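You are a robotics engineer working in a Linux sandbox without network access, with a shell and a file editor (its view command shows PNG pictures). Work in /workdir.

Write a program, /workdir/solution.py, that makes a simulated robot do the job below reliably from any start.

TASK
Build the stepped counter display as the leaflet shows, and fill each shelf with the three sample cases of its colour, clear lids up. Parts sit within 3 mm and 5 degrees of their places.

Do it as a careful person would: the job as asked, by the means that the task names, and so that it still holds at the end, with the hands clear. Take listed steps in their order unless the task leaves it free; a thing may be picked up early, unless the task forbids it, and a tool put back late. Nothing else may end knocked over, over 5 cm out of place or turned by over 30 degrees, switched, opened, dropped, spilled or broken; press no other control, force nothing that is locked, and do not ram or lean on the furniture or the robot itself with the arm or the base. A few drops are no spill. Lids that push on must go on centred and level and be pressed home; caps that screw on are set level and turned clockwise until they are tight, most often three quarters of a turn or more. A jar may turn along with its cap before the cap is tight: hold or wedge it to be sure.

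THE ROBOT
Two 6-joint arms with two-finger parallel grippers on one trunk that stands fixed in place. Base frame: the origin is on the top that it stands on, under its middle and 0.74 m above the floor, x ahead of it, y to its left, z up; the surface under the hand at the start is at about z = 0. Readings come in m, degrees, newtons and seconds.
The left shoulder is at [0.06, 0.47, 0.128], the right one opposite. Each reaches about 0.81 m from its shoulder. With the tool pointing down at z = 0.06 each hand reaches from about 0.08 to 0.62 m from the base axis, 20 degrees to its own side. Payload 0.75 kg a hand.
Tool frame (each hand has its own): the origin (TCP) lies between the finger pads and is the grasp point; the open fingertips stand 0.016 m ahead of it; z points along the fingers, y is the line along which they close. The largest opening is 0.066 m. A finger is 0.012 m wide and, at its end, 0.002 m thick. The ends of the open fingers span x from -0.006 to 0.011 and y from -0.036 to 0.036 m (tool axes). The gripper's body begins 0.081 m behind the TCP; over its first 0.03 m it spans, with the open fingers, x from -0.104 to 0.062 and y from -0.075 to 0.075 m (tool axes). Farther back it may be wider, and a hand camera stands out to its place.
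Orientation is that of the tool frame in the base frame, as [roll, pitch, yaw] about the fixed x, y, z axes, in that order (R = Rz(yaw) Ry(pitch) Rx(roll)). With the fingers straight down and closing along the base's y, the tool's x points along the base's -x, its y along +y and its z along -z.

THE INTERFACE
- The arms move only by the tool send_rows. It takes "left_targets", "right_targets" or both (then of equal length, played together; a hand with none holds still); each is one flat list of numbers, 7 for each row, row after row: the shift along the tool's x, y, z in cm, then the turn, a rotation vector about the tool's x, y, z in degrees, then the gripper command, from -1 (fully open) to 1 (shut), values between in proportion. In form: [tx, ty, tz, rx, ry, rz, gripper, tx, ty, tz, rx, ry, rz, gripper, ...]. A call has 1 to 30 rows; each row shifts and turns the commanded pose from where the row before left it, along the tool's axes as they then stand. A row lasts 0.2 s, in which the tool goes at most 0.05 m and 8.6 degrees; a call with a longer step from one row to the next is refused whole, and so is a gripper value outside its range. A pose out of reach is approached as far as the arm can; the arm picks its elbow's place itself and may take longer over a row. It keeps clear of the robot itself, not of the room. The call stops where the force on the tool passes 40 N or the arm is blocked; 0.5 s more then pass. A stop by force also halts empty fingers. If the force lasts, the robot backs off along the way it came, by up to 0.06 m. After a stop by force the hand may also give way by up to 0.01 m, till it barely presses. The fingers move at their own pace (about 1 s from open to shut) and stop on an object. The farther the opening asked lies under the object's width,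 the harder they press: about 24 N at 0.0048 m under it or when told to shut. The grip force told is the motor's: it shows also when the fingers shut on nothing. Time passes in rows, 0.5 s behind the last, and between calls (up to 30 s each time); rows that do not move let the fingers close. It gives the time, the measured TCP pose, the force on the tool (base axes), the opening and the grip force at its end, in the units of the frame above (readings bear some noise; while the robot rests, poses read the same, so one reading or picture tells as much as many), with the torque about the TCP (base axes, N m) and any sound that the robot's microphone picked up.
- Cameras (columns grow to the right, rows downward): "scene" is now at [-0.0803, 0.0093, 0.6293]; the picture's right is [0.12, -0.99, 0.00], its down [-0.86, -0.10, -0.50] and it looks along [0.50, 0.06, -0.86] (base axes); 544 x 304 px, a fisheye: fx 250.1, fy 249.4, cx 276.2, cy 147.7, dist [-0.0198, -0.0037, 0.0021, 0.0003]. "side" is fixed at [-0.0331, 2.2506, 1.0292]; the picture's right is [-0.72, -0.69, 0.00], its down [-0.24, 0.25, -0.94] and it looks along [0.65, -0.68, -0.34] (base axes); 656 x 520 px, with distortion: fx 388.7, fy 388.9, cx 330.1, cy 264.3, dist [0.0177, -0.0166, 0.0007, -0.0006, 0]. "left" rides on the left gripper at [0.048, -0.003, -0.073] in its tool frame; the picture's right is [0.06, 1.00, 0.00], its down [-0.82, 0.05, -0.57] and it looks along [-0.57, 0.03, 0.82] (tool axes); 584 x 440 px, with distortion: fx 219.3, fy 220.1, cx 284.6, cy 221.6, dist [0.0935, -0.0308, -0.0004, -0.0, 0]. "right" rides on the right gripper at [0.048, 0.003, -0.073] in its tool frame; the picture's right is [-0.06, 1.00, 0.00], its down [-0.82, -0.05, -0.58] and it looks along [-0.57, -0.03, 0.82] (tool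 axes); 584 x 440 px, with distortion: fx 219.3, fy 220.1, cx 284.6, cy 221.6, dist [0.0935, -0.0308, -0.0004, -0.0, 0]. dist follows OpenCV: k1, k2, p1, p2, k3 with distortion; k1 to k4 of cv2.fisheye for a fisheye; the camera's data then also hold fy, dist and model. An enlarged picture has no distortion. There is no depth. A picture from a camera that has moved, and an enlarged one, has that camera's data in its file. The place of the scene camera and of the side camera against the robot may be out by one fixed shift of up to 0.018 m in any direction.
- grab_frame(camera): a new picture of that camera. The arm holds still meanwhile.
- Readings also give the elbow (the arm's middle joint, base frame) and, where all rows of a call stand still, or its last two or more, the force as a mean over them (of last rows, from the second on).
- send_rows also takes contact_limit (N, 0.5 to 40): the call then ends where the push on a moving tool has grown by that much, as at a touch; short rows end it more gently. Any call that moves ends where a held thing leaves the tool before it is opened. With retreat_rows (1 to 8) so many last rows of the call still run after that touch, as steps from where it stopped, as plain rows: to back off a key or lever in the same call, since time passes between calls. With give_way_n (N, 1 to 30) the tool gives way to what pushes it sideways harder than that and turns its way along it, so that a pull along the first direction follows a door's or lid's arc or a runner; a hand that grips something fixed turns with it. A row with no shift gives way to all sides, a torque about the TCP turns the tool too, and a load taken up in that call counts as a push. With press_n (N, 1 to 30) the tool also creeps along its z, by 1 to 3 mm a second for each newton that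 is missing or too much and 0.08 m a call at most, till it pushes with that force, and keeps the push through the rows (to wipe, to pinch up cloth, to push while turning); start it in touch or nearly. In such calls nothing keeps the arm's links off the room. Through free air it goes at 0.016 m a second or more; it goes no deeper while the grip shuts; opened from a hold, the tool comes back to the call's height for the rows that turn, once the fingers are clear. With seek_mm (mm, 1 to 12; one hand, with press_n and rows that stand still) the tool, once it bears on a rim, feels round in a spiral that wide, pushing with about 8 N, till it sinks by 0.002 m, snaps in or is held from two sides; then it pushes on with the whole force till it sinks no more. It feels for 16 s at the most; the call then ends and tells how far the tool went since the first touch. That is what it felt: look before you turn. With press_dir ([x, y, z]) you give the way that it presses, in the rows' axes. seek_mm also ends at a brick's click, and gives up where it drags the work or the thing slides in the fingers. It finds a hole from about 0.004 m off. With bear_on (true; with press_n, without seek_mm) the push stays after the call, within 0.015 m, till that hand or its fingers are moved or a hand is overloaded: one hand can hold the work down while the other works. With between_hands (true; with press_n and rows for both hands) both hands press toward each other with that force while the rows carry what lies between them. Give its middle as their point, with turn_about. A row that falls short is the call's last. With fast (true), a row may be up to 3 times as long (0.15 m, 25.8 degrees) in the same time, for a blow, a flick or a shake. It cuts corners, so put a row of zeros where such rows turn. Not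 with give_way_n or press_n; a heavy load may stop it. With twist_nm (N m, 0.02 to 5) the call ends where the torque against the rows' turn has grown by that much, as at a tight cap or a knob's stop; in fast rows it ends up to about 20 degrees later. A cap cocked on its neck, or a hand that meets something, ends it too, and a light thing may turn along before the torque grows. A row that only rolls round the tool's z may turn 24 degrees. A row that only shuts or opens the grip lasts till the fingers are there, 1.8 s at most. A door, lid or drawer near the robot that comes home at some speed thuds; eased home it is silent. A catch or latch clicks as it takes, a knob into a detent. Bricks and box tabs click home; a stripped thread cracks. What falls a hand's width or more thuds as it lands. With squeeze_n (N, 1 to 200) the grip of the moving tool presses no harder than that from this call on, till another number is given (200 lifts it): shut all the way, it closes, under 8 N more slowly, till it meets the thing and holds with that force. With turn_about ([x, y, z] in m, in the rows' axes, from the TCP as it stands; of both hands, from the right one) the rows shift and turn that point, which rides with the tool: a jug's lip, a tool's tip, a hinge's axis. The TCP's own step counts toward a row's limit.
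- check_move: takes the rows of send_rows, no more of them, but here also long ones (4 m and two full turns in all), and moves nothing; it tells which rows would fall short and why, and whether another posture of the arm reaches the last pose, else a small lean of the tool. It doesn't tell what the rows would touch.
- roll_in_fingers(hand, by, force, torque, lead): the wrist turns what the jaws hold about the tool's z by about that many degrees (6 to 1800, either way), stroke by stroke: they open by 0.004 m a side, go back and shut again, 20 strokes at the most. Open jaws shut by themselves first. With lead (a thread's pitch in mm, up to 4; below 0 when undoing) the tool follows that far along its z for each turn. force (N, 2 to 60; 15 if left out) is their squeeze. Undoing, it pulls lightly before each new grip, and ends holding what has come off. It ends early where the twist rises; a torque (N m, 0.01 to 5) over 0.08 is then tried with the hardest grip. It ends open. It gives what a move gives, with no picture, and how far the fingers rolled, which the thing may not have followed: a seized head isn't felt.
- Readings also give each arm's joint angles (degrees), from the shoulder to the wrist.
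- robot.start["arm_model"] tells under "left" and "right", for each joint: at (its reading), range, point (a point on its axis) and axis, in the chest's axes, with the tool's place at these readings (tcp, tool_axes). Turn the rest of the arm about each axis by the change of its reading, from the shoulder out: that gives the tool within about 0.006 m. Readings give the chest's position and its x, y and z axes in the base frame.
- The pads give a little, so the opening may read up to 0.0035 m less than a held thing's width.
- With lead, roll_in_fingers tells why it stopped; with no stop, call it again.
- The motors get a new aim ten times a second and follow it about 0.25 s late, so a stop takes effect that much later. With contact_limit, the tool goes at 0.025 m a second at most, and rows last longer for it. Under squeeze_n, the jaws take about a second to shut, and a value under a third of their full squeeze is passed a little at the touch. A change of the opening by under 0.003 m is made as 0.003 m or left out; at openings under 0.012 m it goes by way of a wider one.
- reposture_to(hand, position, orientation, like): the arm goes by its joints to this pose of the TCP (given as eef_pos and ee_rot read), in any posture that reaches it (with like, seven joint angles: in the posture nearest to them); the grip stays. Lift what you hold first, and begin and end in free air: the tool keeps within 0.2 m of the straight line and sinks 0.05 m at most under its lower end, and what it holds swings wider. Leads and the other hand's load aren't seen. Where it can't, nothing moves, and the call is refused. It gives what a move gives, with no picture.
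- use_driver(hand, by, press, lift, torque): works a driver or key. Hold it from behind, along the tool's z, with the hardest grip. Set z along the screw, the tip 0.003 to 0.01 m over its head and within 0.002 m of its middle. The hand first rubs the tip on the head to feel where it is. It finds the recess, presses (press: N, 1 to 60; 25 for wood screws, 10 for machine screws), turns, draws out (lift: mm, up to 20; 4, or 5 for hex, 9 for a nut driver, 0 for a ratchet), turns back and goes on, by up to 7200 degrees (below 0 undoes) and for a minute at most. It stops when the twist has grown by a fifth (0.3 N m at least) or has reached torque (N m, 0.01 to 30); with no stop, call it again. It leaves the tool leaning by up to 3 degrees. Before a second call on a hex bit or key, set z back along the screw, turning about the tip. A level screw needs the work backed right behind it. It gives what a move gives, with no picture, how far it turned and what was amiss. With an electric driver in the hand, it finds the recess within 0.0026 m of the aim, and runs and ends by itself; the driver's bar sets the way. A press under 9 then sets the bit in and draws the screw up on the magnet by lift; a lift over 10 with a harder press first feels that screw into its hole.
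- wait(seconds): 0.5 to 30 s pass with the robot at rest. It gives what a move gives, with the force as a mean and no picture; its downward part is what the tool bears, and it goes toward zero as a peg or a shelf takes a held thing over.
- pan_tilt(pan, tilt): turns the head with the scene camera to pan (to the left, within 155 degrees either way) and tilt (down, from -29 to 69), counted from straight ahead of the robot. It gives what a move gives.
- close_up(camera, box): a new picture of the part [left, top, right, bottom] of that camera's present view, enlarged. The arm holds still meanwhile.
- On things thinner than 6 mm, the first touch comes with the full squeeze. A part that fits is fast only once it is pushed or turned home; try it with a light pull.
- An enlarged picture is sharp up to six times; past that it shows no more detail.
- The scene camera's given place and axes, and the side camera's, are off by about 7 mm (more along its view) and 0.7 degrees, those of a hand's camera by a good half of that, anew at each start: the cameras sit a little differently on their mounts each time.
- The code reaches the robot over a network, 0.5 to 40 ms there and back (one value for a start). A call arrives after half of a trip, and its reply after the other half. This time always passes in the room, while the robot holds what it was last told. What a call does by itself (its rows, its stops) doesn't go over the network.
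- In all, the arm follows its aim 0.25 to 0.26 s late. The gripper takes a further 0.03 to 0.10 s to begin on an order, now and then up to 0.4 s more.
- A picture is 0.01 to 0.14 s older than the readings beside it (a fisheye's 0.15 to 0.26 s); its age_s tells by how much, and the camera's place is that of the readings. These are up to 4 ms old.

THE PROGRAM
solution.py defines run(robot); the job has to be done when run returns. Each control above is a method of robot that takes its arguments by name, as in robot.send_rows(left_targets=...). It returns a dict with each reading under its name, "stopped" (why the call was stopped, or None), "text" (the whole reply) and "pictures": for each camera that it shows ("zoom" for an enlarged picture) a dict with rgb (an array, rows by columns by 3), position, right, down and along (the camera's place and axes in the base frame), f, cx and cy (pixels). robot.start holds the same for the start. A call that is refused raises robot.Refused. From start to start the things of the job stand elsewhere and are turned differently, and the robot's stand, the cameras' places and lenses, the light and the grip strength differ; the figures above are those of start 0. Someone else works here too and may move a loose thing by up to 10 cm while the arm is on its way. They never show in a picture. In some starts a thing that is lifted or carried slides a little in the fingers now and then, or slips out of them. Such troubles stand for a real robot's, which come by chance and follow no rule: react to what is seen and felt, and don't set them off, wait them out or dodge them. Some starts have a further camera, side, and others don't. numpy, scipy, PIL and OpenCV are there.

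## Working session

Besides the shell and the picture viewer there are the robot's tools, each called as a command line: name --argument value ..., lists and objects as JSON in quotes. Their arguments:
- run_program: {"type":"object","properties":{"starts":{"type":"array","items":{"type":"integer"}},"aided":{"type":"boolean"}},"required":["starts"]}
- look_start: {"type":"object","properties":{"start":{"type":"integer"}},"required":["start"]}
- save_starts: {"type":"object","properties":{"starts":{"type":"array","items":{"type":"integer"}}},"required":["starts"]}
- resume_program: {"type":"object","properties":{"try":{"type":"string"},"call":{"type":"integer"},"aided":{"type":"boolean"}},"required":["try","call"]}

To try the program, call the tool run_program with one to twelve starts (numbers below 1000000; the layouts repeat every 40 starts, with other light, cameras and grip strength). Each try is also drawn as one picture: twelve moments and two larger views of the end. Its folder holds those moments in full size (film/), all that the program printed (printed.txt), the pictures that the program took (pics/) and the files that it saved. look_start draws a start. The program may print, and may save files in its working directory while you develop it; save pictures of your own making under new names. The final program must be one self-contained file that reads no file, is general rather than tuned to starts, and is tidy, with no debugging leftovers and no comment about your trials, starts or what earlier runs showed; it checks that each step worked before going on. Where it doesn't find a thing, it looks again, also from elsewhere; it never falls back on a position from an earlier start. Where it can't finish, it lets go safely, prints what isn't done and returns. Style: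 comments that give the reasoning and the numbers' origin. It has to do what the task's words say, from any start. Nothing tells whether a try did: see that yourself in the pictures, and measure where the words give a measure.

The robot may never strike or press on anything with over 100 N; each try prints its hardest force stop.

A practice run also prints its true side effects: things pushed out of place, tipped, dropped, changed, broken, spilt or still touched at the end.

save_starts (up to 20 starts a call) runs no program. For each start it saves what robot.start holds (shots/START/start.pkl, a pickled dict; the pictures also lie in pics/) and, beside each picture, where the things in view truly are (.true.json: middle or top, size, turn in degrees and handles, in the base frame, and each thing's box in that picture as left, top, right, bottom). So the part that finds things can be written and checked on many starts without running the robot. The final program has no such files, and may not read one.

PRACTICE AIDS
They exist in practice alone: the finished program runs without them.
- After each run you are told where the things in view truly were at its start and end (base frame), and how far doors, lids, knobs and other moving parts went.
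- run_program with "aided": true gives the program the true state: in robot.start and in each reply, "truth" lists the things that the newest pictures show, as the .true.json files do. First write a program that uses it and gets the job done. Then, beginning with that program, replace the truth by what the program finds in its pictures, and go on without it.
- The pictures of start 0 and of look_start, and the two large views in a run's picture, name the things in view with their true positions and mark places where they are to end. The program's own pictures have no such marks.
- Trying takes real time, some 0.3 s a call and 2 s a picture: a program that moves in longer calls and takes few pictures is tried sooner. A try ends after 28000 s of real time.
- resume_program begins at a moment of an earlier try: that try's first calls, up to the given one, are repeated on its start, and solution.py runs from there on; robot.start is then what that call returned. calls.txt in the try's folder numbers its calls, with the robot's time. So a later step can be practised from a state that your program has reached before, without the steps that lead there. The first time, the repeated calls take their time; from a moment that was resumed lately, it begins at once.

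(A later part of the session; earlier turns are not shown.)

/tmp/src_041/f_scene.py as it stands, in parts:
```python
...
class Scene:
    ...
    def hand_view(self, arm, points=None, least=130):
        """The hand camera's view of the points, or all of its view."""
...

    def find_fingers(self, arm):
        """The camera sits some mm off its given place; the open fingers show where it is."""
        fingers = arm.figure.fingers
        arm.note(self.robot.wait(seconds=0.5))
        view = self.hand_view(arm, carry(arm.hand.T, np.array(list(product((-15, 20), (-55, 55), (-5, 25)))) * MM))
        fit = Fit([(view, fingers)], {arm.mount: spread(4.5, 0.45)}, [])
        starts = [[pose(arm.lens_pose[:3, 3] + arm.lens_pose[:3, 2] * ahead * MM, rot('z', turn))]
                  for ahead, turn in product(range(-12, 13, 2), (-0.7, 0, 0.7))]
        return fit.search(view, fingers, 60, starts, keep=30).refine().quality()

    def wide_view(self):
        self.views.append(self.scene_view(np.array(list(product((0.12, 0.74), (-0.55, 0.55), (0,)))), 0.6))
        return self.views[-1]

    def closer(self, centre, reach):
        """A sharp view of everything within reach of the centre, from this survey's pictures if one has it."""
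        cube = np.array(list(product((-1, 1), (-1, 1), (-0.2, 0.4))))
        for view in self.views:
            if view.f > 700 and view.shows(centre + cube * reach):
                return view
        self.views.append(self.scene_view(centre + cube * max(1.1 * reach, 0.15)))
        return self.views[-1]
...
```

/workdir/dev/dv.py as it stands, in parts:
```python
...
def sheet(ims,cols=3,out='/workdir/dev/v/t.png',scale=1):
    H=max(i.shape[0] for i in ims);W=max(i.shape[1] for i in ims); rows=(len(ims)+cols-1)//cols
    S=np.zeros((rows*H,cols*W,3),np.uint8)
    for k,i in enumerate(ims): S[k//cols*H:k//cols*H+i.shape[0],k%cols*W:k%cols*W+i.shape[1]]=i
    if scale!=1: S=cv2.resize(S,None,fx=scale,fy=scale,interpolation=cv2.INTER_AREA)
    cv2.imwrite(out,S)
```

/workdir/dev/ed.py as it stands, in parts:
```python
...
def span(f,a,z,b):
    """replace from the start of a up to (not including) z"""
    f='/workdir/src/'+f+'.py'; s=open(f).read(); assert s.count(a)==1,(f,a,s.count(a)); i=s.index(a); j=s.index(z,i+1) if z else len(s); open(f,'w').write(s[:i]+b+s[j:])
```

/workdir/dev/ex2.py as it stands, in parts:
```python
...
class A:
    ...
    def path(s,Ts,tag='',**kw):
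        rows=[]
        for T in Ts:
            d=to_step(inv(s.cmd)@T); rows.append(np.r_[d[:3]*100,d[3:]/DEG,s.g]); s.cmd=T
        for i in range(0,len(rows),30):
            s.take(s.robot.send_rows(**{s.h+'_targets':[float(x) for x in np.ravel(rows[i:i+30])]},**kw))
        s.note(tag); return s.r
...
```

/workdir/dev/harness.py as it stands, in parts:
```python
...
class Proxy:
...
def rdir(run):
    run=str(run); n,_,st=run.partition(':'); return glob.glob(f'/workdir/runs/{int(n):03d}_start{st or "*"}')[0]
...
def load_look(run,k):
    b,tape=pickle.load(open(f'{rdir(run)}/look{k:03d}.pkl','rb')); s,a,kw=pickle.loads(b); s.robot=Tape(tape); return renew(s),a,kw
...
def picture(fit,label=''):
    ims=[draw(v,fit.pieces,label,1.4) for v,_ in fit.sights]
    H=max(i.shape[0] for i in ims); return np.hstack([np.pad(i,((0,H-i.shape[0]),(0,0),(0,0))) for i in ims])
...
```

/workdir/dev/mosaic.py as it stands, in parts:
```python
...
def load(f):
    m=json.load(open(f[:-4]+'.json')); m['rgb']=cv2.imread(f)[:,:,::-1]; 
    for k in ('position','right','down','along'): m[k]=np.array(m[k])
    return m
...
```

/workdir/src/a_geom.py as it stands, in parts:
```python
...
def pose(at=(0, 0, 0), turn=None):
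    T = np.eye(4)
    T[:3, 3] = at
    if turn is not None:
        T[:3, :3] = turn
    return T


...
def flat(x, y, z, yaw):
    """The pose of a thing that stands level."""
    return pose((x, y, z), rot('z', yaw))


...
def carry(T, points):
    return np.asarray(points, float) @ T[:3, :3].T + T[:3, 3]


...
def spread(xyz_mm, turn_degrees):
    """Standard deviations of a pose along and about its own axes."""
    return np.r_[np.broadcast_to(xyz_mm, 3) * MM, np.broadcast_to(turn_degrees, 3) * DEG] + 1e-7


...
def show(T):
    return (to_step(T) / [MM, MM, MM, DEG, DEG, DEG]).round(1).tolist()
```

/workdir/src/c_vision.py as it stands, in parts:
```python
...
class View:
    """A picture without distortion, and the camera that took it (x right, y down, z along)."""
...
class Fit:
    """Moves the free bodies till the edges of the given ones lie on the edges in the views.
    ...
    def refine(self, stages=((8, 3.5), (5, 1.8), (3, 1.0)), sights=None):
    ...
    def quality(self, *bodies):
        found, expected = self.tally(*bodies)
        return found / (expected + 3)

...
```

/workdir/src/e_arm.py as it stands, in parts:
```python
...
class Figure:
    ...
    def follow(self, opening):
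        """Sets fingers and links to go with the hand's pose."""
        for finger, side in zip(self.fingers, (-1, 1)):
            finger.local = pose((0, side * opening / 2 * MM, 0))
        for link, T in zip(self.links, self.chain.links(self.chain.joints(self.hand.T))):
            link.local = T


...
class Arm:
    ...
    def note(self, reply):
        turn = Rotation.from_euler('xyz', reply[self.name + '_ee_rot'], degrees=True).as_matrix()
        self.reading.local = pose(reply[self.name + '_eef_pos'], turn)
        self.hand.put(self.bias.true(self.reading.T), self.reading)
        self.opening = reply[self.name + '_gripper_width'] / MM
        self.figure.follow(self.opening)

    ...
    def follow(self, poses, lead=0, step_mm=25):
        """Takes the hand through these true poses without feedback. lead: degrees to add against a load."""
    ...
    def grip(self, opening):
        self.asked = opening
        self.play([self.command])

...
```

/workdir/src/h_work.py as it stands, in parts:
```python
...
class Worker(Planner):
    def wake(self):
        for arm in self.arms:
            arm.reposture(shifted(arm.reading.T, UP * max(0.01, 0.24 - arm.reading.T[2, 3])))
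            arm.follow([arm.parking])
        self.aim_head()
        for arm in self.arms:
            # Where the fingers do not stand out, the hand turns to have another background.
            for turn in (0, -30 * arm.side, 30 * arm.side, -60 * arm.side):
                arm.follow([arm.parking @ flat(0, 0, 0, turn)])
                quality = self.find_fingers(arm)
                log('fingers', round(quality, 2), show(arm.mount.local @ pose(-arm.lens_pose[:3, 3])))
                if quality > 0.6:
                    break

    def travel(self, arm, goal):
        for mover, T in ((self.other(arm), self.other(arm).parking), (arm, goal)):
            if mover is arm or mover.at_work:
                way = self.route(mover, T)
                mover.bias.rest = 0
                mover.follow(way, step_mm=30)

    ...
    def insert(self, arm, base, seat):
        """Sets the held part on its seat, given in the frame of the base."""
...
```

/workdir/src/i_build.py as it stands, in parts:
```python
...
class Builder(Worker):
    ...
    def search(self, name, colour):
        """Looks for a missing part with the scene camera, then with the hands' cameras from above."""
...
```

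resume_program --try "045_start14" --call 474

```text
start 14: the program ran to its end; ended at 573 s after 3 calls; force stops 0; side effects: show tray b is still touched; picture: runs/046_start14/film.png
truly, at the start (base frame, m): display plinth middle [0.577, -0.034, 0.011], turned -91.0 degrees; stepped cheek middle [0.53, 0.137, 0.055], turned 90.0 degrees; stepped cheek middle [0.53, 0.185, 0.055], turned 90.0 degrees; display shelf middle [0.56, -0.34, 0.009], turned 96.0 degrees; sample case middle [0.53, 0.295, 0.013], turned 83.0 degrees; sample case middle [0.616, 0.235, 0.013], turned 146.0 degrees; sample case middle [0.46, 0.374, 0.013], turned -143.0 degrees; display shelf middle [0.487, -0.347, 0.009], turned 96.0 degrees; sample case middle [0.475, 0.309, 0.013], turned -10.0 degrees; sample case middle [0.589, 0.299, 0.013], turned -43.0 degrees; sample case middle [0.53, 0.235, 0.013], turned 98.0 degrees; display shelf middle [0.634, -0.332, 0.009], turned 96.0 degrees; sample case middle [0.362, 0.261, 0.009], turned 99.0 degrees; sample case middle [0.363, 0.369, 0.009], turned 112.0 degrees; sample case middle [0.603, 0.369, 0.013], turned 113.0 degrees; header sign middle [0.425, -0.354, 0.042], turned 96.0 degrees
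truly, at the end (base frame, m): display plinth middle [0.464, -0.034, 0.011], turned 40.0 degrees; stepped cheek middle [0.397, -0.091, 0.06], turned -139.0 degrees; stepped cheek middle [0.53, 0.024, 0.06], turned -139.0 degrees; display shelf middle [0.425, 0.012, 0.038], turned 41.0 degrees; sample case middle [0.529, 0.298, 0.013], turned 82.0 degrees; sample case middle [0.614, 0.237, 0.013], turned 145.0 degrees; sample case middle [0.46, 0.378, 0.013], turned -143.0 degrees; display shelf middle [0.459, -0.028, 0.06], turned 41.0 degrees; sample case middle [0.474, 0.313, 0.013], turned -11.0 degrees; sample case middle [0.588, 0.301, 0.013], turned -43.0 degrees; sample case middle [0.528, 0.238, 0.013], turned 97.0 degrees; display shelf middle [0.493, -0.067, 0.082], turned -139.0 degrees; sample case middle [0.362, 0.261, 0.009], turned 99.0 degrees; sample case middle [0.363, 0.369, 0.009], turned 112.0 degrees; sample case middle [0.603, 0.371, 0.013], turned 112.0 degrees; header sign middle [0.425, -0.354, 0.042], turned 96.0 degrees
[-9.3, 3.8, 32.2] [11.2, 17.7, 0.0, 108.8, 8.3, 45.3, -47.4] 53.6
```

View /workdir/runs/046_start14/t.png

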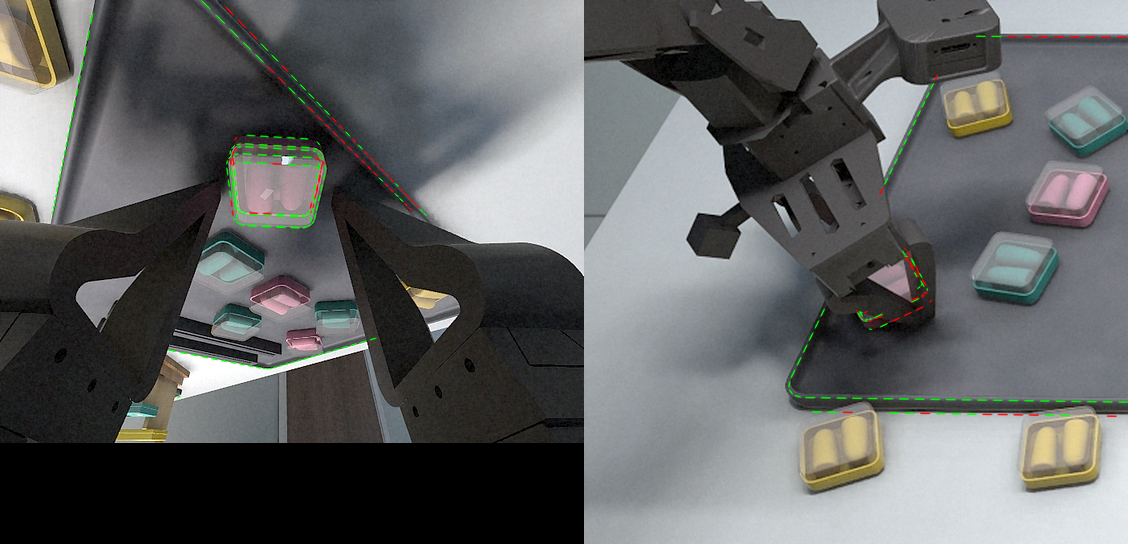

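```bash
cd /workdir/dev; ls ../runs/045_start14/pics | head -12; cat > t30.py <<'E'
from harness import *
from i_build import *
s,a,kw=load_look('45:14',46); arm=a[0]
arm.note(s.robot.wait()); v=s.hand_view(arm); print(v.f,arm.opening,show(arm.mount.local),show(arm.lens_pose))
f=Fit([(v,arm.figure.fingers)],{arm.mount:spread(0.01,0.01)},[]).refine(); ims=[picture(f,'46')]
import json
for p in sorted(glob.glob(rdir('45:14')+'/pics/*zoom*.png'))[:2]:
    ims.append(cv2.imread(p)); print(p,json.load(open(p[:-4]+'.json'))['f'] if os.path.exists(p[:-4]+'.json') else '')
sheet(ims,3,scale=0.8)
E
python3 t30.py
```

```text
000_left.json
000_left.png
000_right.json
000_right.png
000_scene.json
000_scene.png
000_side.json
000_side.png
009_scene.json
009_scene.png
012_zoom.json
012_zoom.png
226.9 52.1 [48.0, -0.8, -62.3, -0.1, 0.1, -0.1] [48.8, -3.9, -72.2, -28.2, -26.4, 83.7]
/workdir/runs/045_start14/pics/012_zoom.png 374.9
/workdir/runs/045_start14/pics/015_zoom.png 376.4
```

View /workdir/dev/v/t.png

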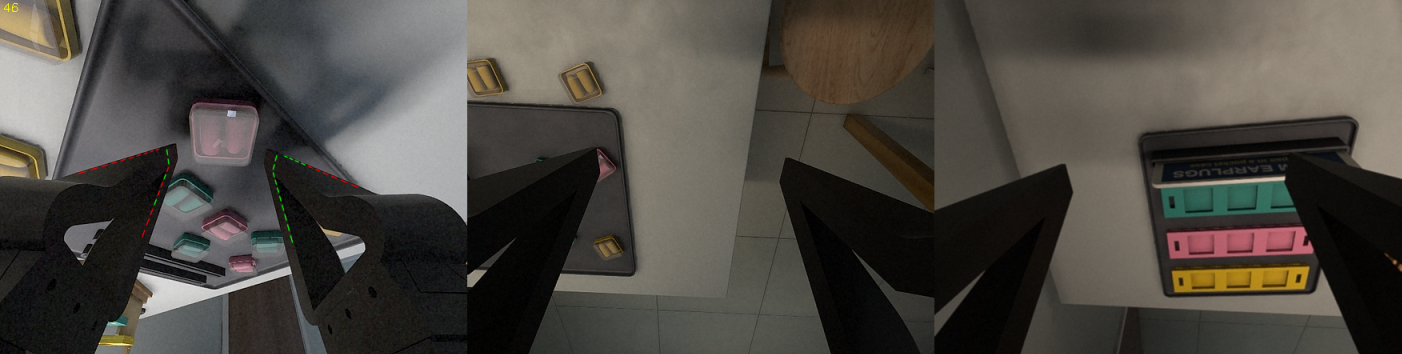

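```bash
cd /workdir/dev; cat > t31.py <<'E'
from harness import *
from i_build import *
for run in '44:4 44:6 44:8 44:1 44:11 44:12 45:4 45:6 45:13 45:14 45:15 45:16'.split():
    got={'left':[],'right':[]}; cal={}
    for k in range(1,70):
        if not os.path.exists(f'{rdir(run)}/look{k:03d}.pkl'): break
        s,a,kw=load_look(run,k); arm=a[0]
        if arm.held or len(got[arm.name])>=7: continue
        arm.note(s.robot.wait()); v=s.hand_view(arm); cal[arm.name]=m0=arm.mount.local
        fit=Fit([(v,arm.figure.fingers)],{arm.mount:spread(4.5,0.45)},[])
        starts=[[pose(arm.lens_pose[:3,3]+arm.lens_pose[:3,2]*ah*MM)] for ah in range(-12,13,3)]
        q=fit.search(v,arm.figure.fingers,40,starts,keep=9).refine().quality()
        got[arm.name].append(np.r_[(arm.mount.local[:3,3]-m0[:3,3])/MM,q])
    print(run,*[f'{n} cal {np.round((cal[n][:3,3]-getattr(s,n).lens_pose[:3,3])/MM,1)} med {np.median(g,0).round(1)} mad {np.median(np.abs(g-np.median(g,0)),0).round(1)[2]}' for n,g in got.items()])
E
python3 t31.py
```

```text
44:4 left cal [ 2.2  0.3 -5.7] med [ 0.1  0.3 -0.7  0.8] mad 0.2 right cal [-1.5 -1.7  1.5] med [-0.3  0.   0.3  0.9] mad 0.1
44:6 left cal [ 6.6 -5.7 -6.2] med [-0.2  0.9  0.6  0.8] mad 0.2 right cal [ 0.8  2.7 -0.1] med [ 0.1  0.2 -0.   0.9] mad 0.1
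44:8 left cal [-2.2  1.5  2.3] med [-0.   0.1 -0.6  0.9] mad 0.1 right cal [-0.5 -1.3  3.3] med [-0.  -0.   0.1  0.9] mad 0.1
44:1 left cal [ 1.   6.7 -0.1] med [-0.3  0.5  0.3  0.9] mad 0.1 right cal [-4.2 -1.5 -2.3] med [-4.2  3.1 12.2  0.8] mad 0.4
44:11 left cal [-7.3  0.4  6.4] med [-0.2  0.2  0.   0.9] mad 0.3 right cal [-1.7  0.6  0.1] med [-0.1  0.4  0.5  0.9] mad 0.1
44:12 left cal [-0.8  1.8 -5.8] med [-0.6  0.2  1.8  0.8] mad 1.1 right cal [ 0.7 -0.7 -2.8] med [-0.1 -0.7 -0.   0.9] mad 0.1
45:4 left cal [ 2.2  0.4 -5.7] med [ 0.2  0.2 -0.7  0.8] mad 0.3 right cal [-1.5 -1.7  1.5] med [-0.2  0.1  0.3  0.9] mad 0.1
45:6 left cal [ 3.9 -0.8  2.2] med [ 2.5 -3.9 -7.9  0.9] mad 0.5 right cal [ 0.9  2.7 -0.1] med [-0.   0.4 -0.   0.9] mad 0.1
45:13 left cal [ 2.1 -3.1  1.2] med [0.1 0.1 0.7 0.8] mad 0.1 right cal [0.8 0.6 4.3] med [-4.   4.4 11.1  0.8] mad 0.3
45:14 left cal [-0.9  3.   9.9] med [  6.6   0.3 -19.2   0.8] mad 1.0 right cal [ 0.3 -2.9  7. ] med [-0.3  0.2  0.6  0.9] mad 0.1
45:15 left cal [-4.4 -0.6  3.7] med [-0.2  0.1 -0.3  0.9] mad 0.2 right cal [-0.8  1.3 -4. ] med [-3.6 -2.6 10.4  0.8] mad 0.1
45:16 left cal [-5.7  3.7  7.5] med [-0.   0.2 -0.2  0.9] mad 0.3 right cal [-0.1  2.2 -0.1] med [-0.2  0.4  0.1  0.9] mad 0.1
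```

```bash
cd /workdir; dev/tr 45:13 9 5 190
```

```text
[31] look right plinth q0.79 all0.82 [[238 238] [59 59] [72 72] [84 91] [134 134]] held0.87 by [-0.4 -0.2 0.6 0.0 0.1 -0.0] [0.2 -3.3 0.1 0.4 0.1 -1.1]
  seen [-0.1 -0.2 -0.0 0.0 0.5 -0.1]
[32] look right shelf q0.88 all0.84 [[249 249] [92 92] [286 286]]  by [-0.1 -0.1 -0.3 -0.1 -0.0 0.0] 
PLACED shelf teal [-0.1 -0.1 -0.1] 0.1
STATE 7 call 323
FILL shelf yellow [-44.0 0.0 77.0] right 0.41 [616.3 -229.8 4.0 -0.0 -0.0 7.9] [0.0 -29.8 20.1 -119.3 119.3 15.7]
[33] look right shelf q0.92 all0.81 [[141 141]]  by [1.6 1.6 0.1 -0.1 0.0 0.2] 
[34] look right shelf q0.93 all0.89 [[124 124]]  by [0.2 0.2 -0.0 0.1 -0.0 -0.0] 
at shelf [-1.7 -0.8 -5.3 0.8 -0.1 0.4]
TROUBLE the fingers do not get round the shelf
STATE 8 call 336
display [('sh' 0.95) ('ch' 0.75) ('ch' 0.74) ('sh' 0.92)]
FILL shelf yellow [-44.0 0.0 77.0] right 0.42 [617.3 -229.3 4.0 0.0 0.0 8.3] [0.0 -29.8 20.1 -119.3 119.3 15.7]
stroke right [-0.1 27.0 24.1 0.0 164.0 0.0] 6 6
[35] look right shelf q0.87 all0.88 [[130 130]]  by [1.1 0.9 -0.3 -0.0 -0.2 0.0] 
[36] look right shelf q0.85 all0.87 [[123 123]]  by [-0.1 -0.2 -0.3 -0.0 0.1 -0.1] 
at shelf [-3.5 1.3 -3.6 -0.3 -0.4 -0.1]
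TROUBLE the fingers do not get round the shelf
--
at shelf [-1.2 1.1 -4.2 -0.8 0.2 -0.0]
opening 47.199999999999996
lifted 47.199999999999996 [547.9 -243.4 38.8 0.2 -0.9 10.5]
[41] look right plinth q0.89 all0.88 [[283 283] [67 67] [78 78] [81 87] [142 142]] held0.85 by [0.2 -0.3 0.6 -0.2 0.1 0.1] [-0.4 -3.4 0.1 0.1 -0.0 -0.9]
  seen [3.6 5.8 50.7 0.2 0.3 0.7]
[42] look right plinth q0.87 all0.87 [[287 287] [68 68] [78 78] [86 101] [144 144]] held0.86 by [0.0 0.5 -0.4 0.0 -0.0 -0.0] [-0.3 -3.4 0.1 0.1 0.0 -0.9]
  seen [5.1 -0.8 17.9 -0.4 -0.0 0.0]
  lower [0.7 0.3 13.6] [0.0 -0.5 13.2] [-0.5 -0.5 11.0] [-0.8 -0.4 8.3] [-0.4 -0.1 5.5] [-0.5 1.1 1.0] [-0.6 0.7 0.2]
[43] look right plinth q0.81 all0.69 [[285 285] [71 71] [83 84] [85 85] [122 122]] held0.47 by [0.1 0.3 -0.7 0.2 0.1 -0.0] [-0.2 -0.6 -0.5 2.0 0.5 0.3]
TROUBLE the shelf is not where it was
STATE 11 call 441
display [('sh' 0.95) ('ch' 0.77) ('ch' 0.76) ('sh' 0.92)]
[44] look right plinth q0.88 all0.88 [[280 280] [68 68] [84 98] [146 146]] held0.86 by [0.1 -0.3 0.3 -0.2 0.1 0.1] [-0.5 -3.5 0.1 0.0 0.2 -0.9]
  seen [6.1 7.3 49.3 -0.2 -1.6 1.5]
[45] look right plinth q0.88 all0.87 [[281 281] [68 68] [79 96] [156 156]] held0.86 by [0.1 0.5 -0.5 0.0 -0.0 -0.0] [-0.4 -3.5 0.1 0.0 0.3 -0.9]
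  seen [5.1 -0.4 24.5 -0.5 0.1 0.1]
  lower [0.0 1.1 7.3] [-0.2 0.6 6.5] [-0.3 0.1 6.0] [-0.5 -0.1 5.9] [-0.4 0.6 1.1] [-0.5 -0.1 1.2] [-0.7 -0.5 0.2]
[46] look right plinth q0.83 all0.70 [[281 281] [79 79] [84 84] [86 86] [125 125]] held0.47 by [0.2 0.4 -0.3 0.2 0.1 -0.0] [-0.6 0.1 -0.1 2.1 0.9 0.5]
TROUBLE the shelf is not where it was
--
at shelf [-0.7 -1.0 -4.6 0.8 -0.2 0.5]
opening 47.199999999999996
lifted 47.199999999999996 [547.6 -246.8 38.0 -0.0 -0.7 10.9]
[50] look right plinth q0.89 all0.88 [[280 280] [68 68] [80 86] [145 145]] held0.85 by [-0.1 -0.2 0.2 -0.2 0.1 0.1] [-0.1 -3.4 0.2 -0.1 0.1 -1.2]
  seen [-4.8 -8.2 48.8 -0.2 -0.3 1.3]
[51] look right plinth q0.88 all0.87 [[282 282] [69 69] [81 85] [149 149]] held0.85 by [0.5 0.4 -0.1 0.0 0.0 -0.0] [-0.1 -3.5 0.1 0.1 0.0 -1.2]
  seen [-4.7 0.5 20.1 0.3 -0.2 0.1]
  lower [0.3 -0.5 7.5] [0.5 -0.8 4.0] [0.4 -0.4 4.0] [0.5 -0.1 4.2] [0.5 0.8 3.6] [0.4 0.5 1.2] [0.4 0.7 -0.2]
[52] look right plinth q0.84 all0.70 [[285 285] [73 73] [79 80] [81 81] [124 124]] held0.47 by [-0.2 0.6 -0.7 0.2 0.0 -0.1] [-0.2 -0.6 -0.4 1.8 0.9 0.1]
TROUBLE the shelf is not where it was
```

```bash
cd /workdir/dev; cat ed.py; PYTHONPATH=. python3 - <<'E'
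from ed import *
span('f_scene',"    def find_fingers(self, arm):","    def wide_view(self):",'''    def find_fingers(self, arm):
        """The camera sits some mm off its given place; the outline of the open fingers shows where it is.

        They are nearly as dark as the trays. So the hand turns, and each pixel is taken where it is brightest.
        """
        fingers, views = arm.figure.fingers, []
        for turn in (0, 80, 40, -80, -40):
            arm.follow([arm.parking @ flat(0, 0, 0, turn)])
            arm.note(self.robot.wait(seconds=0.5))
            views.append(self.hand_view(arm, carry(arm.hand.T, np.array(list(product((-15, 20), (-55, 55), (-5, 25)))) * MM)))
        arm.follow([arm.parking])
        # All below a third of the table's brightness is made equal, which hides the edges within the fingers.
        rgb, (cx, cy) = np.max([view.rgb for view in views], 0).clip(50), views[0].centre
        view = View({'rgb': rgb, 'f': views[0].f, 'cx': cx, 'cy': cy}, views[0].camera)
        fit = Fit([(view, fingers)], {arm.mount: spread(4.5, 0.45)}, [])
        starts = [[pose(arm.lens_pose[:3, 3] + arm.lens_pose[:3, 2] * ahead * MM, rot('z', turn))]
                  for ahead, turn in product(range(-16, 17, 2), (-0.7, 0, 0.7))]
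        self.last_fit = fit.search(view, fingers, 60, starts, keep=30).refine()
        log('fingers', round(fit.quality(), 2), show(arm.mount.local @ pose(-arm.lens_pose[:3, 3])))

''')
span('h_work',"            # Where the fingers do not stand out","    def travel(self",'''            self.find_fingers(arm)

''')
E
sed -n 8,22p ../src/h_work.py; grep -n "def wide_view" -B3 ../src/f_scene.py
cat > ../solution.py <<'E'
import sys; sys.path.insert(0,'/workdir/dev')
from harness import *
import i_build
from i_build import *
@guarded
def run(robot):
    s=Builder(Proxy(robot)); ims=[]; ff=s.find_fingers
    def w(arm):
        ff(arm); ims.append(picture(s.last_fit)); cv2.imwrite(arm.name+'.png',s.last_fit.sights[0][0].rgb.clip(0,255)[:,:,::-1]); q=s.last_fit.quality(); m=arm.mount.local; arm.grip(30); arm.mount.local=pose(arm.lens_pose[:3,3]); ff(arm)
        print(round(q,2),round(s.last_fit.quality(),2),((m-arm.lens_pose)[:3,3]/MM).round(1),((arm.mount.local-m)[:3,3]/MM).round(1))
    s.find_fingers=w; s.wake(); cv2.imwrite('t.png',np.hstack(ims))
E
```

```text
def sub(f,a,b):
    f='/workdir/src/'+f+'.py'; s=open(f).read(); assert s.count(a)==1,(f,a,s.count(a)); open(f,'w').write(s.replace(a,b))
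def span(f,a,z,b):
    """replace from the start of a up to (not including) z"""
    f='/workdir/src/'+f+'.py'; s=open(f).read(); assert s.count(a)==1,(f,a,s.count(a)); i=s.index(a); j=s.index(z,i+1) if z else len(s); open(f,'w').write(s[:i]+b+s[j:])

class Worker(Planner):
    def wake(self):
        for arm in self.arms:
            arm.reposture(shifted(arm.reading.T, UP * max(0.01, 0.24 - arm.reading.T[2, 3])))
            arm.follow([arm.parking])
        self.aim_head()
        for arm in self.arms:
            self.find_fingers(arm)

    def travel(self, arm, goal):
        for mover, T in ((self.other(arm), self.other(arm).parking), (arm, goal)):
            if mover is arm or mover.at_work:
                way = self.route(mover, T)
                mover.bias.rest = 0
92-        self.last_fit = fit.search(view, fingers, 60, starts, keep=30).refine()
93-        log('fingers', round(fit.quality(), 2), show(arm.mount.local @ pose(-arm.lens_pose[:3, 3])))
94-
95:    def wide_view(self):
```

run_program --starts '[1,6,13,14,15]'

```text
start 1: the program ran to its end; ended at 98 s after 73 calls; force stops 0; side effects: none; picture: runs/047_start1/film.png
truly, at the start (base frame, m): display plinth middle [0.498, -0.008, 0.011], turned 84.0 degrees; stepped cheek middle [0.48, 0.187, 0.055], turned 90.0 degrees; stepped cheek middle [0.48, 0.235, 0.055], turned 90.0 degrees; display shelf middle [0.508, -0.296, 0.009], turned 80.0 degrees; sample case middle [0.48, 0.345, 0.013], turned 83.0 degrees; sample case middle [0.555, 0.285, 0.013], turned 83.0 degrees; sample case middle [0.384, 0.284, 0.013], turned -45.0 degrees; display shelf middle [0.435, -0.283, 0.009], turned 80.0 degrees; sample case middle [0.563, 0.419, 0.013], turned -130.0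 degrees; sample case middle [0.31, 0.346, 0.009], turned 131.0 degrees; sample case middle [0.48, 0.285, 0.013], turned 98.0 degrees; display shelf middle [0.581, -0.31, 0.009], turned 80.0 degrees; sample case middle [0.405, 0.345, 0.013], turned 98.0 degrees; sample case middle [0.423, 0.418, 0.013], turned -31.0 degrees; sample case middle [0.555, 0.345, 0.013], turned 88.0 degrees; header sign middle [0.374, -0.272, 0.042], turned 80.0 degrees
truly, at the end (base frame, m): display plinth middle [0.498, -0.008, 0.011], turned 84.0 degrees; stepped cheek middle [0.48, 0.187, 0.055], turned 90.0 degrees; stepped cheek middle [0.48, 0.235, 0.055], turned 90.0 degrees; display shelf middle [0.508, -0.296, 0.009], turned 80.0 degrees; sample case middle [0.48, 0.345, 0.013], turned 83.0 degrees; sample case middle [0.555, 0.285, 0.013], turned 83.0 degrees; sample case middle [0.384, 0.284, 0.013], turned -45.0 degrees; display shelf middle [0.435, -0.283, 0.009], turned 80.0 degrees; sample case middle [0.563, 0.419, 0.013], turned -130.0 degrees; sample case middle [0.31, 0.346, 0.009], turned 131.0 degrees; sample case middle [0.48, 0.285, 0.013], turned 98.0 degrees; display shelf middle [0.581, -0.31, 0.009], turned 80.0 degrees; sample case middle [0.405, 0.345, 0.013], turned 98.0 degrees; sample case middle [0.423, 0.418, 0.013], turned -31.0 degrees; sample case middle [0.555, 0.345, 0.013], turned 88.0 degrees; header sign middle [0.374, -0.272, 0.042], turned 80.0 degrees
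[ WARN:0@23.224] global loadsave.cpp:1063 imwrite_ Unsupported depth image for selected encoder is fallbacked to CV_8U.
0.91 0.9 [ 1.   6.9 -0.2] [ 0.  -0.5 -0.7]
0.92 0.9 [-4.2 -1.5 -2.4] [ 0.   0.1 -0.6]

start 6: the program ran to its end; ended at 98 s after 73 calls; force stops 0; side effects: none; picture: runs/047_start6/film.png
truly, at the start (base frame, m): display plinth middle [0.523, -0.034, 0.011], turned -90.0 degrees; stepped cheek middle [0.539, 0.135, 0.055], turned 89.0 degrees; stepped cheek middle [0.54, 0.183, 0.055], turned 89.0 degrees; display shelf middle [0.576, -0.333, 0.009], turned 93.0 degrees; sample case middle [0.542, 0.293, 0.013], turned 82.0 degrees; sample case middle [0.616, 0.232, 0.013], turned 82.0 degrees; sample case middle [0.457, 0.349, 0.013], turned 96.0 degrees; display shelf middle [0.502, -0.338, 0.009], turned 93.0 degrees; sample case middle [0.618, 0.352, 0.013], turned 92.0 degrees; sample case middle [0.466, 0.235, 0.013], turned 92.0 degrees; sample case middle [0.362, 0.289, 0.009], turned -158.0 degrees; display shelf middle [0.65, -0.329, 0.009], turned 93.0 degrees; sample case middle [0.604, 0.295, 0.013], turned 107.0 degrees; sample case middle [0.522, 0.371, 0.013], turned 14.0 degrees; sample case middle [0.525, 0.225, 0.013], turned -127.0 degrees; header sign middle [0.441, -0.341, 0.042], turned 93.0 degrees
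truly, at the end (base frame, m): display plinth middle [0.523, -0.034, 0.011], turned -90.0 degrees; stepped cheek middle [0.539, 0.135, 0.055], turned 89.0 degrees; stepped cheek middle [0.54, 0.183, 0.055], turned 89.0 degrees; display shelf middle [0.576, -0.333, 0.009], turned 93.0 degrees; sample case middle [0.542, 0.293, 0.013], turned 82.0 degrees; sample case middle [0.616, 0.232, 0.013], turned 82.0 degrees; sample case middle [0.457, 0.349, 0.013], turned 96.0 degrees; display shelf middle [0.502, -0.338, 0.009], turned 93.0 degrees; sample case middle [0.618, 0.352, 0.013], turned 92.0 degrees; sample case middle [0.466, 0.235, 0.013], turned 92.0 degrees; sample case middle [0.362, 0.289, 0.009], turned -158.0 degrees; display shelf middle [0.65, -0.329, 0.009], turned 93.0 degrees; sample case middle [0.604, 0.295, 0.013], turned 107.0 degrees; sample case middle [0.522, 0.371, 0.013], turned 14.0 degrees; sample case middle [0.525, 0.225, 0.013], turned -127.0 degrees; header sign middle [0.441, -0.341, 0.042], turned 93.0 degrees
[ WARN:0@22.397] global loadsave.cpp:1063 imwrite_ Unsupported depth image for selected encoder is fallbacked to CV_8U.
0.9 0.9 [ 6.8 -5.3 -6.4] [ 0.  -0.5 -0.9]
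0.9 0.9 [ 0.8  2.7 -0.1] [ 0.1  0.2 -1. ]

start 13: the program ran to its end; ended at 98 s after 73 calls; force stops 0; side effects: none; picture: runs/047_start13/film.png
truly, at the start (base frame, m): display plinth middle [0.52, 0.037, 0.011], turned 82.0 degrees; stepped cheek middle [0.521, 0.204, 0.055], turned 90.0 degrees; stepped cheek middle [0.521, 0.252, 0.055], turned 90.0 degrees; display shelf middle [0.54, -0.243, 0.009], turned 98.0 degrees; sample case middle [0.522, 0.362, 0.013], turned 83.0 degrees; sample case middle [0.597, 0.301, 0.013], turned 83.0 degrees; sample case middle [0.408, 0.365, 0.013], turned 40.0 degrees; display shelf middle [0.467, -0.254, 0.009], turned 98.0 degrees; sample case middle [0.579, 0.422, 0.013], turned -3.0 degrees; sample case middle [0.408, 0.299, 0.013], turned 92.0 degrees; sample case middle [0.522, 0.302, 0.013], turned 98.0 degrees; display shelf middle [0.613, -0.232, 0.009], turned 98.0 degrees; sample case middle [0.467, 0.335, 0.013], turned 92.0 degrees; sample case middle [0.485, 0.414, 0.013], turned -86.0 degrees; sample case middle [0.597, 0.361, 0.013], turned 88.0 degrees; header sign middle [0.405, -0.263, 0.042], turned 98.0 degrees
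truly, at the end (base frame, m): display plinth middle [0.52, 0.037, 0.011], turned 82.0 degrees; stepped cheek middle [0.521, 0.204, 0.055], turned 90.0 degrees; stepped cheek middle [0.521, 0.252, 0.055], turned 90.0 degrees; display shelf middle [0.54, -0.243, 0.009], turned 98.0 degrees; sample case middle [0.522, 0.362, 0.013], turned 83.0 degrees; sample case middle [0.597, 0.301, 0.013], turned 83.0 degrees; sample case middle [0.408, 0.365, 0.013], turned 40.0 degrees; display shelf middle [0.467, -0.254, 0.009], turned 98.0 degrees; sample case middle [0.579, 0.422, 0.013], turned -3.0 degrees; sample case middle [0.408, 0.299, 0.013], turned 92.0 degrees; sample case middle [0.522, 0.302, 0.013], turned 98.0 degrees; display shelf middle [0.613, -0.232, 0.009], turned 98.0 degrees; sample case middle [0.467, 0.335, 0.013], turned 92.0 degrees; sample case middle [0.485, 0.414, 0.013], turned -86.0 degrees; sample case middle [0.597, 0.361, 0.013], turned 88.0 degrees; header sign middle [0.405, -0.263, 0.042], turned 98.0 degrees
[ WARN:0@21.067] global loadsave.cpp:1063 imwrite_ Unsupported depth image for selected encoder is fallbacked to CV_8U.
0.91 0.89 [ 2.3 -2.8  1. ] [-0.2 -0.8 -0.3]
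0.91 0.9 [ 3.3  5.2 -4. ] [ 0.1  0.  -0.9]

start 14: the program ran to its end; ended at 101 s after 73 calls; force stops 0; side effects: none; picture: runs/047_start14/film.png
truly, at the start (base frame, m): display plinth middle [0.577, -0.034, 0.011], turned -91.0 degrees; stepped cheek middle [0.53, 0.137, 0.055], turned 90.0 degrees; stepped cheek middle [0.53, 0.185, 0.055], turned 90.0 degrees; display shelf middle [0.56, -0.34, 0.009], turned 96.0 degrees; sample case middle [0.53, 0.295, 0.013], turned 83.0 degrees; sample case middle [0.616, 0.235, 0.013], turned 146.0 degrees; sample case middle [0.46, 0.374, 0.013], turned -143.0 degrees; display shelf middle [0.487, -0.347, 0.009], turned 96.0 degrees; sample case middle [0.475, 0.309, 0.013], turned -10.0 degrees; sample case middle [0.589, 0.299, 0.013], turned -43.0 degrees; sample case middle [0.53, 0.235, 0.013], turned 98.0 degrees; display shelf middle [0.634, -0.332, 0.009], turned 96.0 degrees; sample case middle [0.362, 0.261, 0.009], turned 99.0 degrees; sample case middle [0.363, 0.369, 0.009], turned 112.0 degrees; sample case middle [0.603, 0.369, 0.013], turned 113.0 degrees; header sign middle [0.425, -0.354, 0.042], turned 96.0 degrees
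truly, at the end (base frame, m): display plinth middle [0.577, -0.034, 0.011], turned -91.0 degrees; stepped cheek middle [0.53, 0.137, 0.055], turned 90.0 degrees; stepped cheek middle [0.53, 0.185, 0.055], turned 90.0 degrees; display shelf middle [0.56, -0.34, 0.009], turned 96.0 degrees; sample case middle [0.53, 0.295, 0.013], turned 83.0 degrees; sample case middle [0.616, 0.235, 0.013], turned 146.0 degrees; sample case middle [0.46, 0.374, 0.013], turned -143.0 degrees; display shelf middle [0.487, -0.347, 0.009], turned 96.0 degrees; sample case middle [0.475, 0.309, 0.013], turned -10.0 degrees; sample case middle [0.589, 0.299, 0.013], turned -43.0 degrees; sample case middle [0.53, 0.235, 0.013], turned 98.0 degrees; display shelf middle [0.634, -0.332, 0.009], turned 96.0 degrees; sample case middle [0.362, 0.261, 0.009], turned 99.0 degrees; sample case middle [0.363, 0.369, 0.009], turned 112.0 degrees; sample case middle [0.603, 0.369, 0.013], turned 113.0 degrees; header sign middle [0.425, -0.354, 0.042], turned 96.0 degrees
[ WARN:0@23.928] global loadsave.cpp:1063 imwrite_ Unsupported depth image for selected encoder is fallbacked to CV_8U.
0.9 0.89 [ 5.8  3.  -9.5] [ 0.2 -0.7 -0.8]
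0.91 0.9 [ 0.3 -2.7  7. ] [-0.1  0.  -0.4]

start 15: the program ran to its end; ended at 100 s after 73 calls; force stops 0; side effects: none; picture: runs/047_start15/film.png
truly, at the start (base frame, m): display plinth middle [0.513, -0.042, 0.011], turned 73.0 degrees; stepped cheek middle [0.53, 0.137, 0.055], turned 90.0 degrees; stepped cheek middle [0.53, 0.185, 0.055], turned 90.0 degrees; display shelf middle [0.555, -0.342, 0.009], turned 84.0 degrees; sample case middle [0.53, 0.295, 0.013], turned 83.0 degrees; sample case middle [0.605, 0.235, 0.013], turned 83.0 degrees; sample case middle [0.363, 0.249, 0.009], turned 43.0 degrees; display shelf middle [0.481, -0.334, 0.009], turned 84.0 degrees; sample case middle [0.36, 0.315, 0.009], turned 157.0 degrees; sample case middle [0.455, 0.235, 0.013], turned 93.0 degrees; sample case middle [0.53, 0.235, 0.013], turned 98.0 degrees; display shelf middle [0.629, -0.35, 0.009], turned 84.0 degrees; sample case middle [0.455, 0.295, 0.013], turned 98.0 degrees; sample case middle [0.538, 0.376, 0.013], turned -2.0 degrees; sample case middle [0.605, 0.295, 0.013], turned 88.0 degrees; header sign middle [0.42, -0.327, 0.042], turned 84.0 degrees
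truly, at the end (base frame, m): display plinth middle [0.513, -0.042, 0.011], turned 73.0 degrees; stepped cheek middle [0.53, 0.137, 0.055], turned 90.0 degrees; stepped cheek middle [0.53, 0.185, 0.055], turned 90.0 degrees; display shelf middle [0.555, -0.342, 0.009], turned 84.0 degrees; sample case middle [0.53, 0.295, 0.013], turned 83.0 degrees; sample case middle [0.605, 0.235, 0.013], turned 83.0 degrees; sample case middle [0.363, 0.249, 0.009], turned 43.0 degrees; display shelf middle [0.481, -0.334, 0.009], turned 84.0 degrees; sample case middle [0.36, 0.315, 0.009], turned 157.0 degrees; sample case middle [0.455, 0.235, 0.013], turned 93.0 degrees; sample case middle [0.53, 0.235, 0.013], turned 98.0 degrees; display shelf middle [0.629, -0.35, 0.009], turned 84.0 degrees; sample case middle [0.455, 0.295, 0.013], turned 98.0 degrees; sample case middle [0.538, 0.376, 0.013], turned -2.0 degrees; sample case middle [0.605, 0.295, 0.013], turned 88.0 degrees; header sign middle [0.42, -0.327, 0.042], turned 84.0 degrees
[ WARN:0@22.866] global loadsave.cpp:1063 imwrite_ Unsupported depth image for selected encoder is fallbacked to CV_8U.
0.9 0.91 [-4.4 -0.6  3.6] [-0.  -0.  -0.6]
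0.91 0.9 [-0.8  1.4 -4. ] [ 0.   0.3 -0.6]
```

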